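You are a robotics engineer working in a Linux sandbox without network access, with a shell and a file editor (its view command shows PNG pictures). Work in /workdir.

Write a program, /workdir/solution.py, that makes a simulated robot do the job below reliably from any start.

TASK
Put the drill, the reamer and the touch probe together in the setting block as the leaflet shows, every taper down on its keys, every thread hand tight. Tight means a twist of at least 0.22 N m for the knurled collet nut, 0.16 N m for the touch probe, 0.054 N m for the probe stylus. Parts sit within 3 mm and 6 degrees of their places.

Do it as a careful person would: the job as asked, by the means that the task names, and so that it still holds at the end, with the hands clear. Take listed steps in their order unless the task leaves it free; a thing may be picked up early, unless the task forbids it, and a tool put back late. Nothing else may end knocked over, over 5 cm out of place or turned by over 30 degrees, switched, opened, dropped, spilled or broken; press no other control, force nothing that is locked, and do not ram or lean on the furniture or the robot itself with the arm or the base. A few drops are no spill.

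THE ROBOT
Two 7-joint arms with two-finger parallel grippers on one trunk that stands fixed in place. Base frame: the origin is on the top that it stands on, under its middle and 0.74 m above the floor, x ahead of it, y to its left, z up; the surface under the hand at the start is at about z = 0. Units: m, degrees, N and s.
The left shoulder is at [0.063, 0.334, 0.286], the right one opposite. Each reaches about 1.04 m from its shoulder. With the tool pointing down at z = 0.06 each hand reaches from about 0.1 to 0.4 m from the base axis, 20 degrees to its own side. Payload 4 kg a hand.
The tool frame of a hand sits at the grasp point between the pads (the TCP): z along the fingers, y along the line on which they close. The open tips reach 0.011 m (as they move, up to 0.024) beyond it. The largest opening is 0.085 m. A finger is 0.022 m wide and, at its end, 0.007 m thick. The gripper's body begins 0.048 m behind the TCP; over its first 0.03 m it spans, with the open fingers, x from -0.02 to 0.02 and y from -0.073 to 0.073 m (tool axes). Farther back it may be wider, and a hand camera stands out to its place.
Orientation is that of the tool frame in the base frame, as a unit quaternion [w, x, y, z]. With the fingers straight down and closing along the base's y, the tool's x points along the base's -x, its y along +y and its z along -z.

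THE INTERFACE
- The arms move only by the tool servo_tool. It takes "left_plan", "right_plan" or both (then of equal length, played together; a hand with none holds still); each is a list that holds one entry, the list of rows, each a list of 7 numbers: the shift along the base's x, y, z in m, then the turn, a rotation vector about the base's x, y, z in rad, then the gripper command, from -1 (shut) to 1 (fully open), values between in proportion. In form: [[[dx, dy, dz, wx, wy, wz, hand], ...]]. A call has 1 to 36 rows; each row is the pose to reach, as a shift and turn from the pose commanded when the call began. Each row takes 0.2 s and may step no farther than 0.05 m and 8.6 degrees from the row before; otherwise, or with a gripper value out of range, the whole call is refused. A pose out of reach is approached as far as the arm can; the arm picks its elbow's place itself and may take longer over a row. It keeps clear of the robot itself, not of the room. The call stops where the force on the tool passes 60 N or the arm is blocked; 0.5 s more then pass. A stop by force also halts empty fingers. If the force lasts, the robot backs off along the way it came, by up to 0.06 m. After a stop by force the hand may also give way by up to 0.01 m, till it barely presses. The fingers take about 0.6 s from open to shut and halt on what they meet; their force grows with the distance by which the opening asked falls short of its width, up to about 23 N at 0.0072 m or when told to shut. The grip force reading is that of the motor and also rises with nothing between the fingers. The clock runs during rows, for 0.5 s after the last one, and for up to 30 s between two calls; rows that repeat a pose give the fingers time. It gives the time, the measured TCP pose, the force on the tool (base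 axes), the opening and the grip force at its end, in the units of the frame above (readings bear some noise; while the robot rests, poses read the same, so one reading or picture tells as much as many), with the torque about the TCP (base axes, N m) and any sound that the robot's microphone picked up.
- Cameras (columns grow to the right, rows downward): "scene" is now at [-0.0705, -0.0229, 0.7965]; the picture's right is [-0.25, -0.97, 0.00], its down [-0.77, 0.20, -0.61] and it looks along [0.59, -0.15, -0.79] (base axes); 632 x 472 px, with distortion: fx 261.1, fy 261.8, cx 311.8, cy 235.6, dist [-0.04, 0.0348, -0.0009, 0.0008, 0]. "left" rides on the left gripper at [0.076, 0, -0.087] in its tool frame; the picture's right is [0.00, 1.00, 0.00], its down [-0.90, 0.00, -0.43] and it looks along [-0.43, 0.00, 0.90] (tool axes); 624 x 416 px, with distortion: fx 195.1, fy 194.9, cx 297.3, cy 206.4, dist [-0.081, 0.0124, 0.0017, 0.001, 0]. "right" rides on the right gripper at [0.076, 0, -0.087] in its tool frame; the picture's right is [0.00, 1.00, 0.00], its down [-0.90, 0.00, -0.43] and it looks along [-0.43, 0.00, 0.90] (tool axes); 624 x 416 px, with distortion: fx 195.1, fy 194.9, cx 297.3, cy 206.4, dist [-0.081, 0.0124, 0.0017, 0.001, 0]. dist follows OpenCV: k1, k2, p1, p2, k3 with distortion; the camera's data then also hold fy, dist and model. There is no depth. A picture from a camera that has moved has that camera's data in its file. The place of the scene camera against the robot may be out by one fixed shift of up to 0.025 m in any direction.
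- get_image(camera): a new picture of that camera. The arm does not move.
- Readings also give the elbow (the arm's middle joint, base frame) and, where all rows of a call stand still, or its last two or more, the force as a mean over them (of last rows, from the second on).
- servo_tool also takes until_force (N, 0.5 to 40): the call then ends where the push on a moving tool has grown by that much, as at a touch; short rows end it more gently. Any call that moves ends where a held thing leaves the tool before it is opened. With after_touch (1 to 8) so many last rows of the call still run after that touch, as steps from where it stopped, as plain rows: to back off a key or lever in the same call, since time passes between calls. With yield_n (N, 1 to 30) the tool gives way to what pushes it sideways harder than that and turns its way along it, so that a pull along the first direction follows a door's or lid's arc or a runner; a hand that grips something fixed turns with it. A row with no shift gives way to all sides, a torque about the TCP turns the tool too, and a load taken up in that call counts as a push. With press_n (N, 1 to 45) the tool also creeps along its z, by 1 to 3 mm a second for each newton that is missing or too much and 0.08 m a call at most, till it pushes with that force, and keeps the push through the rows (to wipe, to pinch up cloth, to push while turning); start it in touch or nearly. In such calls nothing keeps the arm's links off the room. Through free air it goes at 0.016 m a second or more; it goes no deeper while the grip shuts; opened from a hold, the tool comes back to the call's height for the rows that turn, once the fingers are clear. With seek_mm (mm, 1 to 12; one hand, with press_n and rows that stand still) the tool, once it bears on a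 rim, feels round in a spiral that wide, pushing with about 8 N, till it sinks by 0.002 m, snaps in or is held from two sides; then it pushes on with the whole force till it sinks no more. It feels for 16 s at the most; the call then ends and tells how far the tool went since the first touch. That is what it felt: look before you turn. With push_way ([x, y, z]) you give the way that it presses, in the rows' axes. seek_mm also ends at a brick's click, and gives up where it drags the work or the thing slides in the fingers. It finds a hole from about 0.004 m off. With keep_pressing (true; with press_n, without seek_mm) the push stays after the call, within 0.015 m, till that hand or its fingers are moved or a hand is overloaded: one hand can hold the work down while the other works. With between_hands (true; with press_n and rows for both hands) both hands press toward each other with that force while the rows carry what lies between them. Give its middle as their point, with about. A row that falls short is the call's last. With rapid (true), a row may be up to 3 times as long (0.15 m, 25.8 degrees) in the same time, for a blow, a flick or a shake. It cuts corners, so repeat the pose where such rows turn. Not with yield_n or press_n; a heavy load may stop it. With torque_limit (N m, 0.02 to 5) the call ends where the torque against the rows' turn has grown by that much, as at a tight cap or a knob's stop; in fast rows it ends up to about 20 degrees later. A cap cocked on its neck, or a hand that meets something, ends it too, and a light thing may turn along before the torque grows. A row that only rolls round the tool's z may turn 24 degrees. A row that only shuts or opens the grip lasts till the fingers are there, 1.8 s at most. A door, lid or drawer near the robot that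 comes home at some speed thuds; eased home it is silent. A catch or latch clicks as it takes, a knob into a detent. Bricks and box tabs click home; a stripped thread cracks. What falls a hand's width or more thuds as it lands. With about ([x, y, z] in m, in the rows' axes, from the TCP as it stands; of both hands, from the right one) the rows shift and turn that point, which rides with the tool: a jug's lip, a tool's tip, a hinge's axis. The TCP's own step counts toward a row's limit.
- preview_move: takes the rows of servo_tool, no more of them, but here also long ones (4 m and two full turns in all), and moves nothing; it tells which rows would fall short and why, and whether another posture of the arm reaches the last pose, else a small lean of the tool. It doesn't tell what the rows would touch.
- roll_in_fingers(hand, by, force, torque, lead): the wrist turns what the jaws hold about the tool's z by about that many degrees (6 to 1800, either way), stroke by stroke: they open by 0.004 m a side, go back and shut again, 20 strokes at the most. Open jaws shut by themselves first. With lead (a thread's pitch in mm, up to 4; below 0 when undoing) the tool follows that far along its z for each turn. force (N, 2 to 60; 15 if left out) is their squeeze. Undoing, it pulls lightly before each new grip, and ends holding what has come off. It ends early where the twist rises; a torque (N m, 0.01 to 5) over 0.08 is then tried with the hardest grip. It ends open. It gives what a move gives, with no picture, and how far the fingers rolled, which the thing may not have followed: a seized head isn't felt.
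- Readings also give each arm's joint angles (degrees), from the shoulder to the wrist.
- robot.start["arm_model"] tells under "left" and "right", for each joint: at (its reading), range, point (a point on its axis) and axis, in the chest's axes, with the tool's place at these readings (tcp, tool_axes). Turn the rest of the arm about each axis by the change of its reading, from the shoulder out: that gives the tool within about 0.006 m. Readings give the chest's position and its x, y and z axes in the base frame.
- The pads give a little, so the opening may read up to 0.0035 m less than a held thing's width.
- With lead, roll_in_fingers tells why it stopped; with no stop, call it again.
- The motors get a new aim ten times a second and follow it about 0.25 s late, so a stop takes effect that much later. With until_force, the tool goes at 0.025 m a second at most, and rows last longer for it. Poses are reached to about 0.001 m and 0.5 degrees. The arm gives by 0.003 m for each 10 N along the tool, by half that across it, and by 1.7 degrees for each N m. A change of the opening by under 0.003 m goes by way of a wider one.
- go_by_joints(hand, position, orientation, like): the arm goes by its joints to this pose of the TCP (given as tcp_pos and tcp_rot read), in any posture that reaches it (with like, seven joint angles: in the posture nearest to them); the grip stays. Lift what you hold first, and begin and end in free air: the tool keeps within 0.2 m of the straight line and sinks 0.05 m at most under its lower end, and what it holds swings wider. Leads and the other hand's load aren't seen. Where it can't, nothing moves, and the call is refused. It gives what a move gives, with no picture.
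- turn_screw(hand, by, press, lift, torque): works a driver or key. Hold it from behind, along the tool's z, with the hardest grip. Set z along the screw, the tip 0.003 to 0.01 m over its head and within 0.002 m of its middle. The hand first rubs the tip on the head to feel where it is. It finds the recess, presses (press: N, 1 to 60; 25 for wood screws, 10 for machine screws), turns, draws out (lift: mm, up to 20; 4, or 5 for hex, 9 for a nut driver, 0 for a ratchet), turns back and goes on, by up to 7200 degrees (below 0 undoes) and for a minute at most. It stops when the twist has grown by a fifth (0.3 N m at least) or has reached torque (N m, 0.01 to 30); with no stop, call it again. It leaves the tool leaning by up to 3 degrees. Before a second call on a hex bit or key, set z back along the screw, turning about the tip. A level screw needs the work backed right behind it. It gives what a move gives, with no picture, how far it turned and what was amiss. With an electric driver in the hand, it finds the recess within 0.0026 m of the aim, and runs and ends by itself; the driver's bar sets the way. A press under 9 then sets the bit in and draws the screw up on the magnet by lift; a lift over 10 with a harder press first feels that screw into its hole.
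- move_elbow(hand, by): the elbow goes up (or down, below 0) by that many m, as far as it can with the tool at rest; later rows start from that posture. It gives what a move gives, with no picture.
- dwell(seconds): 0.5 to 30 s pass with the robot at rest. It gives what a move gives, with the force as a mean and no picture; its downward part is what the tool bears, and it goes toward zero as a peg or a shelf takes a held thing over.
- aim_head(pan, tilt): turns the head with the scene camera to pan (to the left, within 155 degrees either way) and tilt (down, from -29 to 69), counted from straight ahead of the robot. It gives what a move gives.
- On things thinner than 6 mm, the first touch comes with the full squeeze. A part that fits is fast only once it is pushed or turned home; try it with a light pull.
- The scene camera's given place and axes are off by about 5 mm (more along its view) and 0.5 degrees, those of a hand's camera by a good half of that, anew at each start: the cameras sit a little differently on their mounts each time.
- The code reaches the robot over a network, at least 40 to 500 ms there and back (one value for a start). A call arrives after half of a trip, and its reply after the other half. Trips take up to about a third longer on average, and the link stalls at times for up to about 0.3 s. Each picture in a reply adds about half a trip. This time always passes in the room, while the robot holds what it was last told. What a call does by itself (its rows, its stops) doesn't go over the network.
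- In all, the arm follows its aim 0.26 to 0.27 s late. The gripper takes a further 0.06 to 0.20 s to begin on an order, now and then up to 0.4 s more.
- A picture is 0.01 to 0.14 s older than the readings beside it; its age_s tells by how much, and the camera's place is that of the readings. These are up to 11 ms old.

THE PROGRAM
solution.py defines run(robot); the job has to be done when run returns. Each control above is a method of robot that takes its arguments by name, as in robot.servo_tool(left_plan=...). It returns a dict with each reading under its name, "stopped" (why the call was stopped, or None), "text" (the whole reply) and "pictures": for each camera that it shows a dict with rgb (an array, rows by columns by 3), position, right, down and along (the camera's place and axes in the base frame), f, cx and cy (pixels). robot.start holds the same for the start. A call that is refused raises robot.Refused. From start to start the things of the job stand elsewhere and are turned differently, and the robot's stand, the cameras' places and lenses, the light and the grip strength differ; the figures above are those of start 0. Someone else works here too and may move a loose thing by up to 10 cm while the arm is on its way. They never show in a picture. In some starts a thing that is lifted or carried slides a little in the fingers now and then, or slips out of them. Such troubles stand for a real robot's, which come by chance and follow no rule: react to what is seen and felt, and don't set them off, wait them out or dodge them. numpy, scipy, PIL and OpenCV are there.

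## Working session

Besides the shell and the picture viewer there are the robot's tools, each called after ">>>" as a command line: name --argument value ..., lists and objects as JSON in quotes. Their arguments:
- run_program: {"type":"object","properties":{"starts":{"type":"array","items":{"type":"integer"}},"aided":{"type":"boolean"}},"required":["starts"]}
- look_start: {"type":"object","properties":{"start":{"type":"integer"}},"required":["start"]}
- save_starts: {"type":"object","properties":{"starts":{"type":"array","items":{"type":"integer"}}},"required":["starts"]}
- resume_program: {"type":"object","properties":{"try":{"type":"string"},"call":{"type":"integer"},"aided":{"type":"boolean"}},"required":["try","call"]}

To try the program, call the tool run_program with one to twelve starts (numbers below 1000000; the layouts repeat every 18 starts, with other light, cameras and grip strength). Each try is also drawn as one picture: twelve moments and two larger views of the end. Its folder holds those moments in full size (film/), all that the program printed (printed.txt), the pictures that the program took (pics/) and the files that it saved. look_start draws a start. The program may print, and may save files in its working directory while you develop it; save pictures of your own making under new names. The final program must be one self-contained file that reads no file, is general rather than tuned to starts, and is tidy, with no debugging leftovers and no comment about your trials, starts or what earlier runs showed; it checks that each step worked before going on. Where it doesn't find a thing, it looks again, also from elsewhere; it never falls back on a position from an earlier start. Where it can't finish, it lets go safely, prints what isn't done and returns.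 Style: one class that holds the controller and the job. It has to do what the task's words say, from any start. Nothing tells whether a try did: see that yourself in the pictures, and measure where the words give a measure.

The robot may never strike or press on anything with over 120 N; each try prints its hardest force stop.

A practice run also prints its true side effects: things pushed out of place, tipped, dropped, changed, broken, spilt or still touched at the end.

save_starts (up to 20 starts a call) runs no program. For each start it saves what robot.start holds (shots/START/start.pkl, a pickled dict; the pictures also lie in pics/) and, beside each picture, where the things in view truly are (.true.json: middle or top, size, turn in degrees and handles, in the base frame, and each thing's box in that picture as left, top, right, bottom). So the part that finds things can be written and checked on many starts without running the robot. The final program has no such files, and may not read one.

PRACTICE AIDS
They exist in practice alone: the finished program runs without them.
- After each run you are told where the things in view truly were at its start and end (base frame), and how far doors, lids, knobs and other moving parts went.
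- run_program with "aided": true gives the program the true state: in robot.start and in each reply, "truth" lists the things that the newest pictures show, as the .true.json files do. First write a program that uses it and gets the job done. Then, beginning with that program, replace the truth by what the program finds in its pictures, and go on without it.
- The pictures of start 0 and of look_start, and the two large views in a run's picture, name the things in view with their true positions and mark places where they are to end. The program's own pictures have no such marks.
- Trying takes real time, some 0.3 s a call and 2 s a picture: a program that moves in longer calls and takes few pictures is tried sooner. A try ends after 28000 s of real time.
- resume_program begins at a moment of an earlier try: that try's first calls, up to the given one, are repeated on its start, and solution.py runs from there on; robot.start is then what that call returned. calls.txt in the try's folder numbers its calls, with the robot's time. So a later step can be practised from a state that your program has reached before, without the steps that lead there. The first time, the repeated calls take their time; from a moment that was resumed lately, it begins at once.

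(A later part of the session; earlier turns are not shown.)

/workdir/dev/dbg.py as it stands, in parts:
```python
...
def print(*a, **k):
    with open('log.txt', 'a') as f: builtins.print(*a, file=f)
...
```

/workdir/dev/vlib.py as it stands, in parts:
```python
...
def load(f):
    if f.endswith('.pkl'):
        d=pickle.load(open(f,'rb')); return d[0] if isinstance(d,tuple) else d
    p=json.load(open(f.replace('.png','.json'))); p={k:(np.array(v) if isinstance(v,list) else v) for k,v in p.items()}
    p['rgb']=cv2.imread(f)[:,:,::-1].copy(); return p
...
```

View /tmp/s243.png

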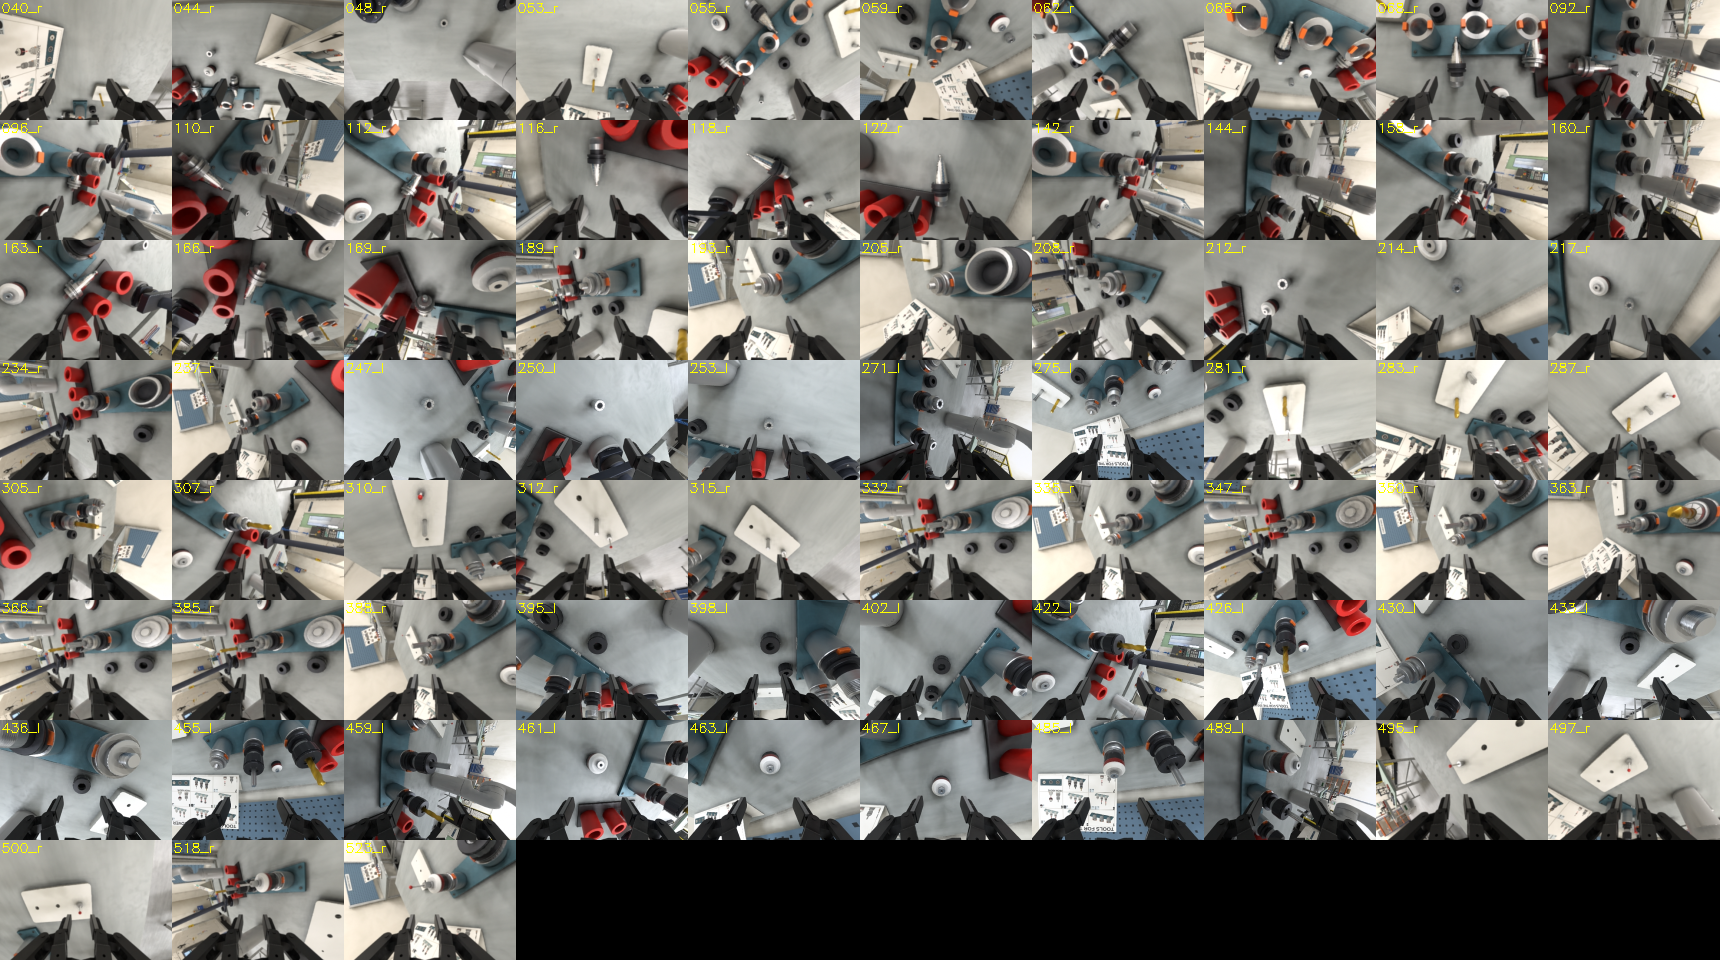

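View /tmp/s244.png

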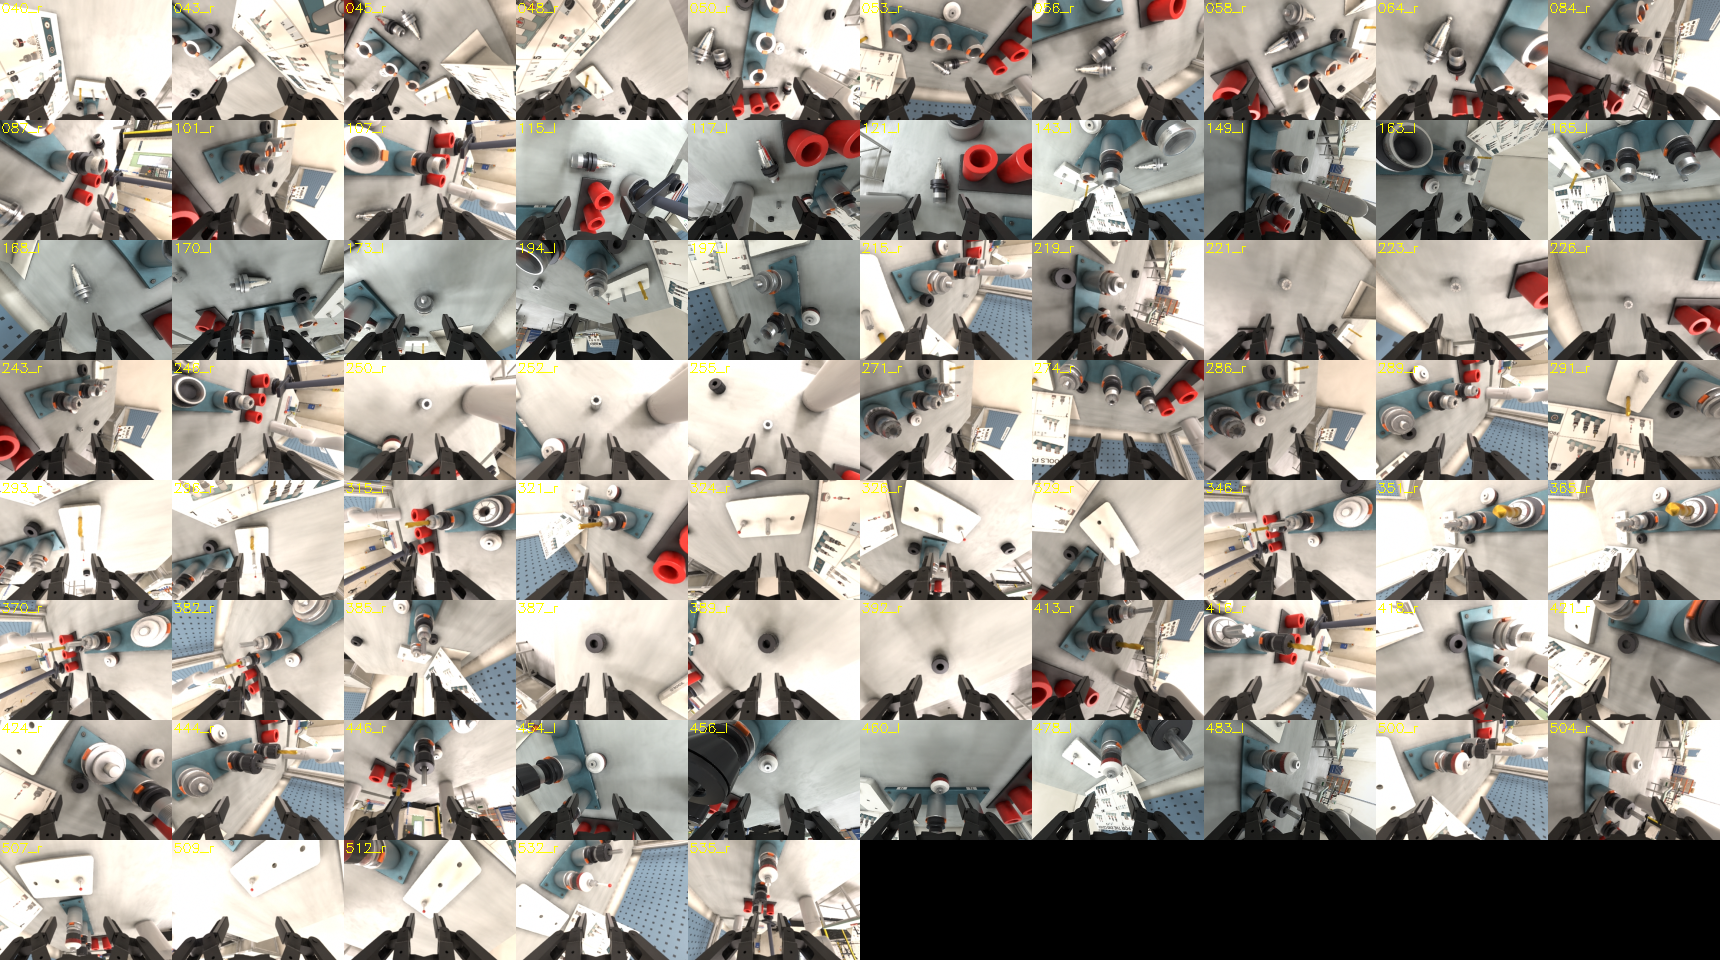

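View /tmp/s229.png

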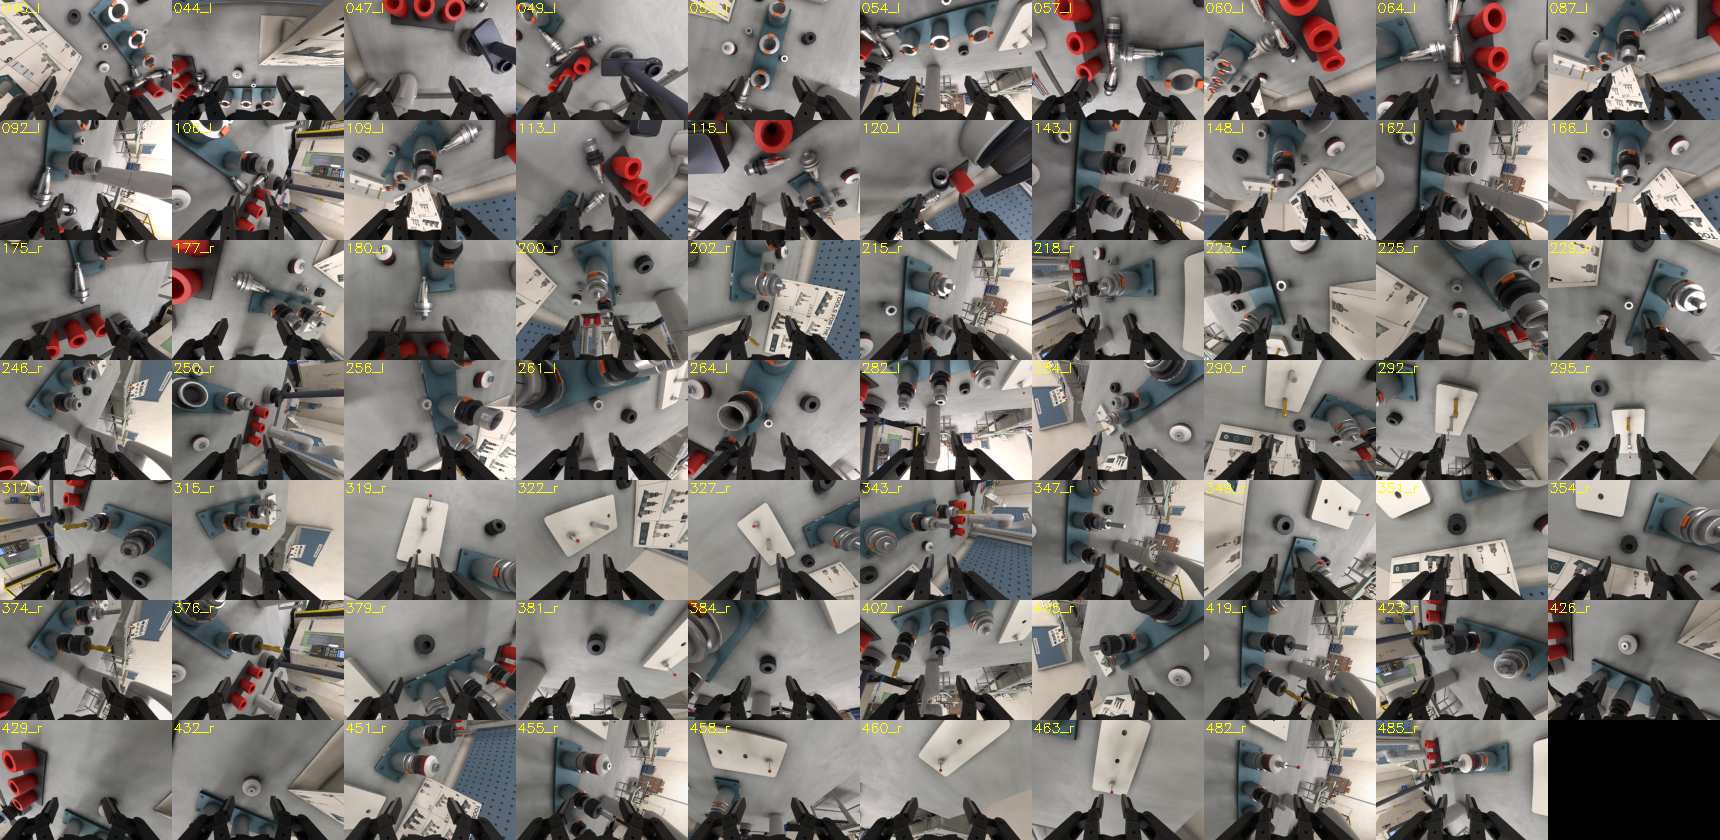

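View /tmp/s233.png

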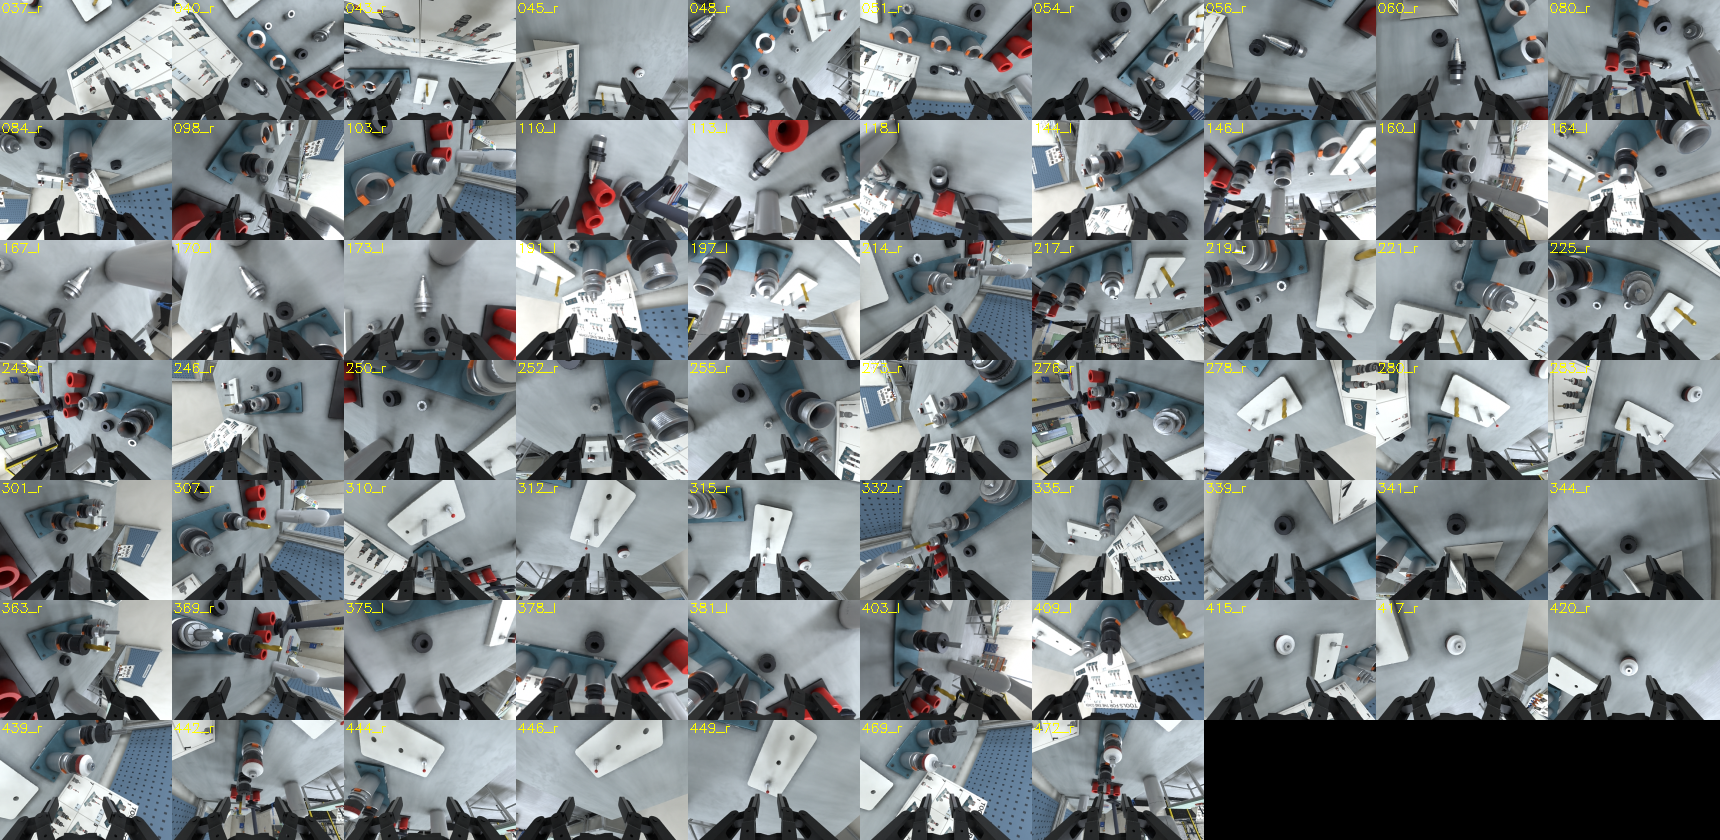

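View /tmp/s240.png

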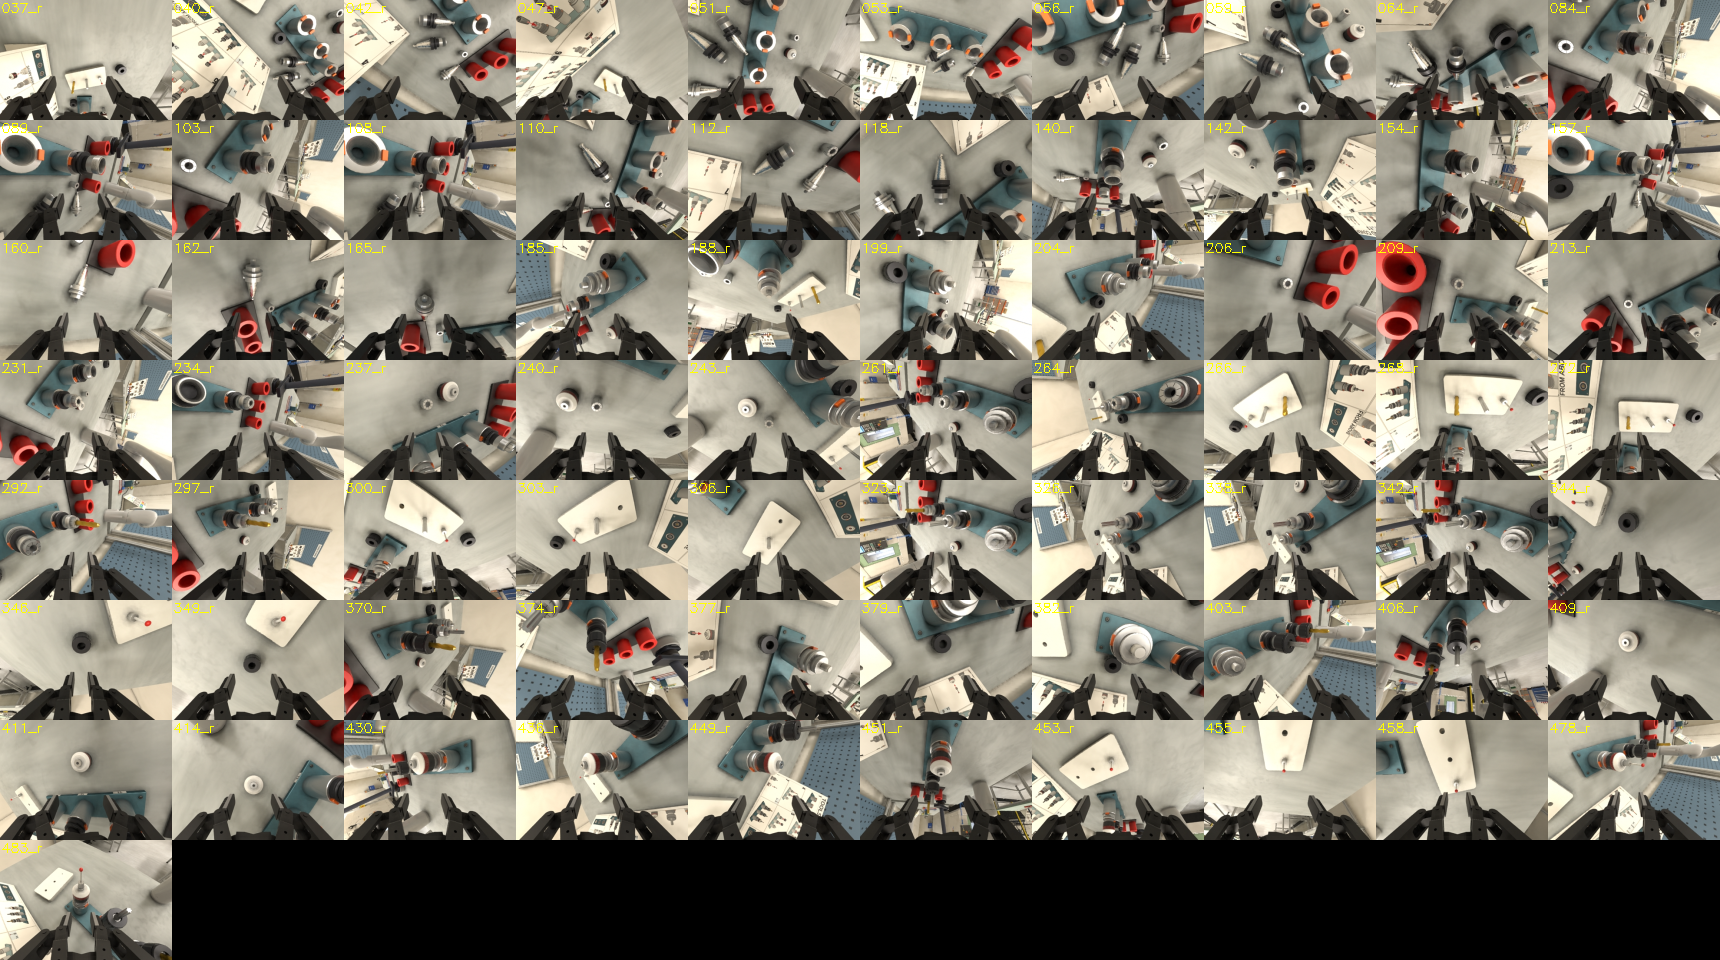

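View /tmp/s241.png

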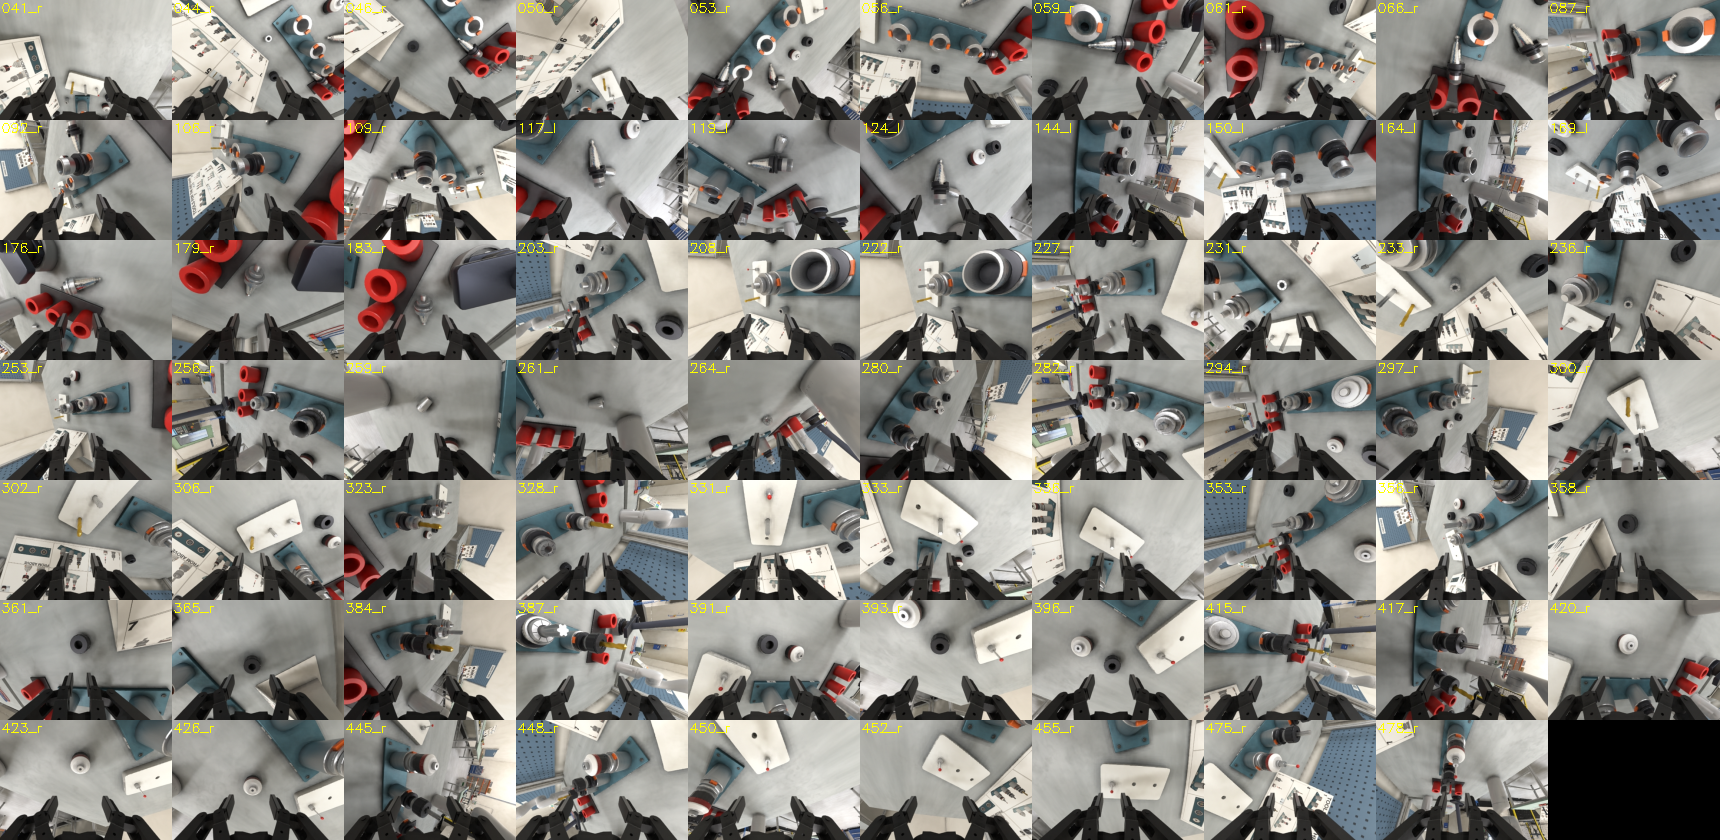

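View /tmp/s246.png

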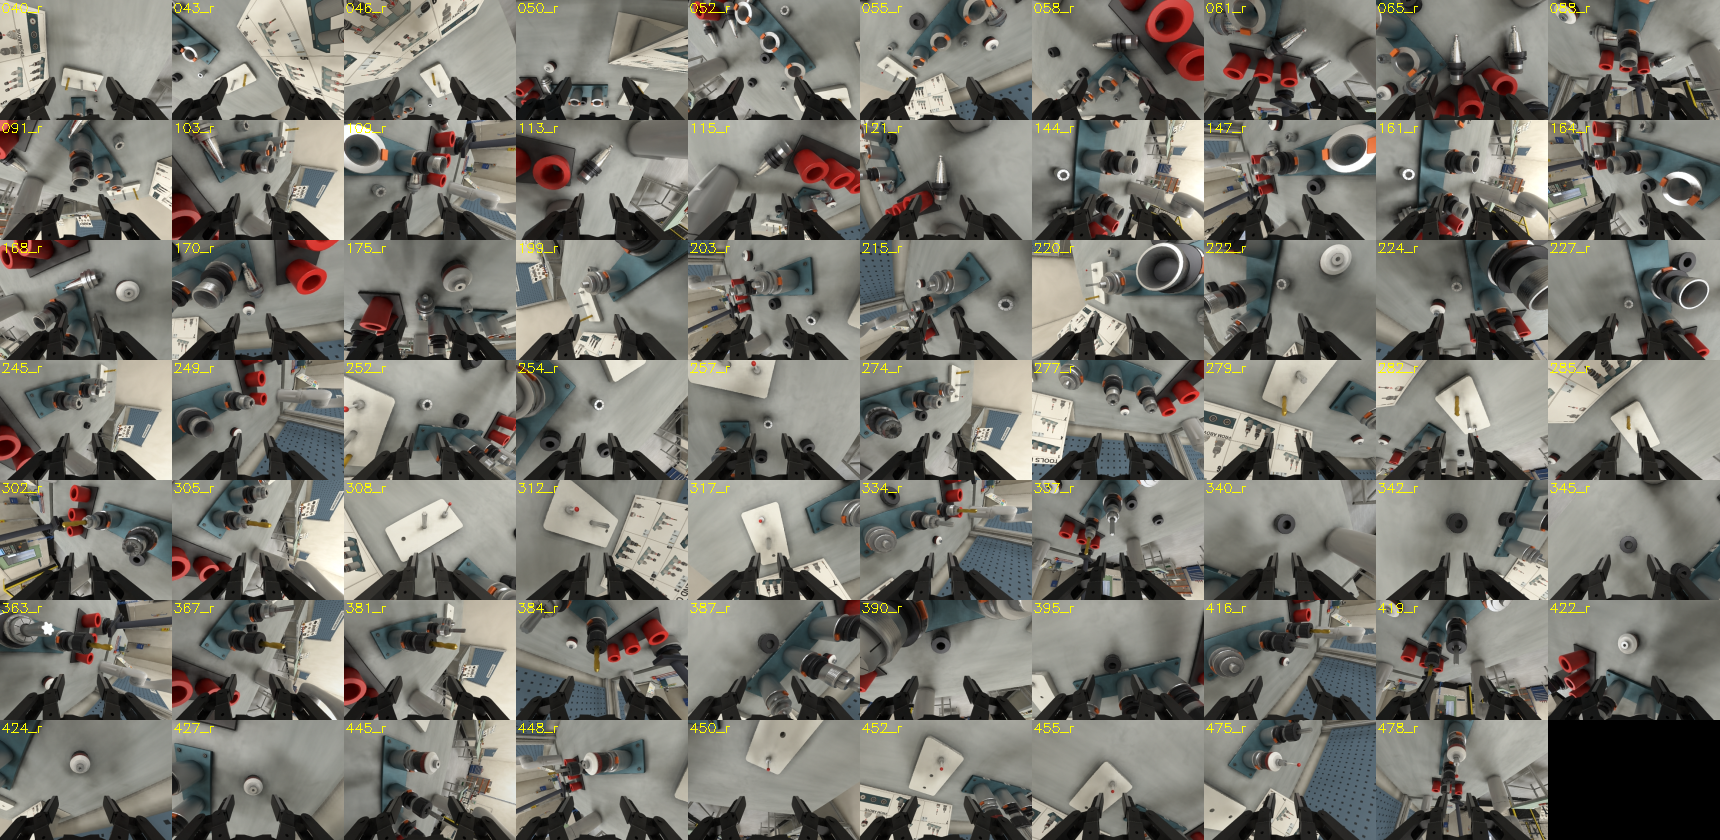

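>>> save_starts --starts '[241]'

```text
shots/241: start.pkl, pics/000_scene.true.json, pics/000_right.true.json, pics/000_left.true.json
```

```bash
cd /workdir/shots/241/pics; python3 - <<'E'
import json,glob
for f in sorted(glob.glob('*.true.json')):
    d=json.load(open(f))
    L=d if isinstance(d,list) else d.get('things',d)
    for t in (L if isinstance(L,list) else L.items()):
        s=json.dumps(t)
        if 'collet' in s.lower() and 'chuck' not in s.lower() and 'nut' not in s.lower(): print(f,s[:400])
E
md5sum /workdir/solution.py
```

```text
000_left.true.json {"name": "collet", "centre": [0.531, -0.216, 0.017], "size": [0.025, 0.025, 0.034], "yaw": -141.0, "tilt": 0, "foot_top_z": [0.0, 0.034], "box": [187, 150, 206, 165]}
000_left.true.json {"name": "collet", "centre": [0.206, -0.278, 0.011], "size": [0.025, 0.025, 0.034], "yaw": -20.0, "tilt": 83, "foot_top_z": [-0.008, 0.03]}
000_right.true.json {"name": "collet", "centre": [0.531, -0.216, 0.017], "size": [0.025, 0.025, 0.034], "yaw": -141.0, "tilt": 0, "foot_top_z": [0.0, 0.034], "box": [406, 175, 424, 189]}
000_right.true.json {"name": "collet", "centre": [0.206, -0.278, 0.011], "size": [0.025, 0.025, 0.034], "yaw": -20.0, "tilt": 83, "foot_top_z": [-0.008, 0.03], "box": [403, -12, 430, 0]}
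000_scene.true.json {"name": "collet", "centre": [0.531, -0.216, 0.017], "size": [0.025, 0.025, 0.034], "yaw": -141.0, "tilt": 0, "foot_top_z": [0.0, 0.034], "box": [329, 173, 336, 182]}
000_scene.true.json {"name": "collet", "centre": [0.206, -0.278, 0.011], "size": [0.025, 0.025, 0.034], "yaw": -20.0, "tilt": 83, "foot_top_z": [-0.008, 0.03], "box": [368, 248, 379, 255]}
1b191dcff4587e8dd3e6e1957c18d2ad  /workdir/solution.py
```

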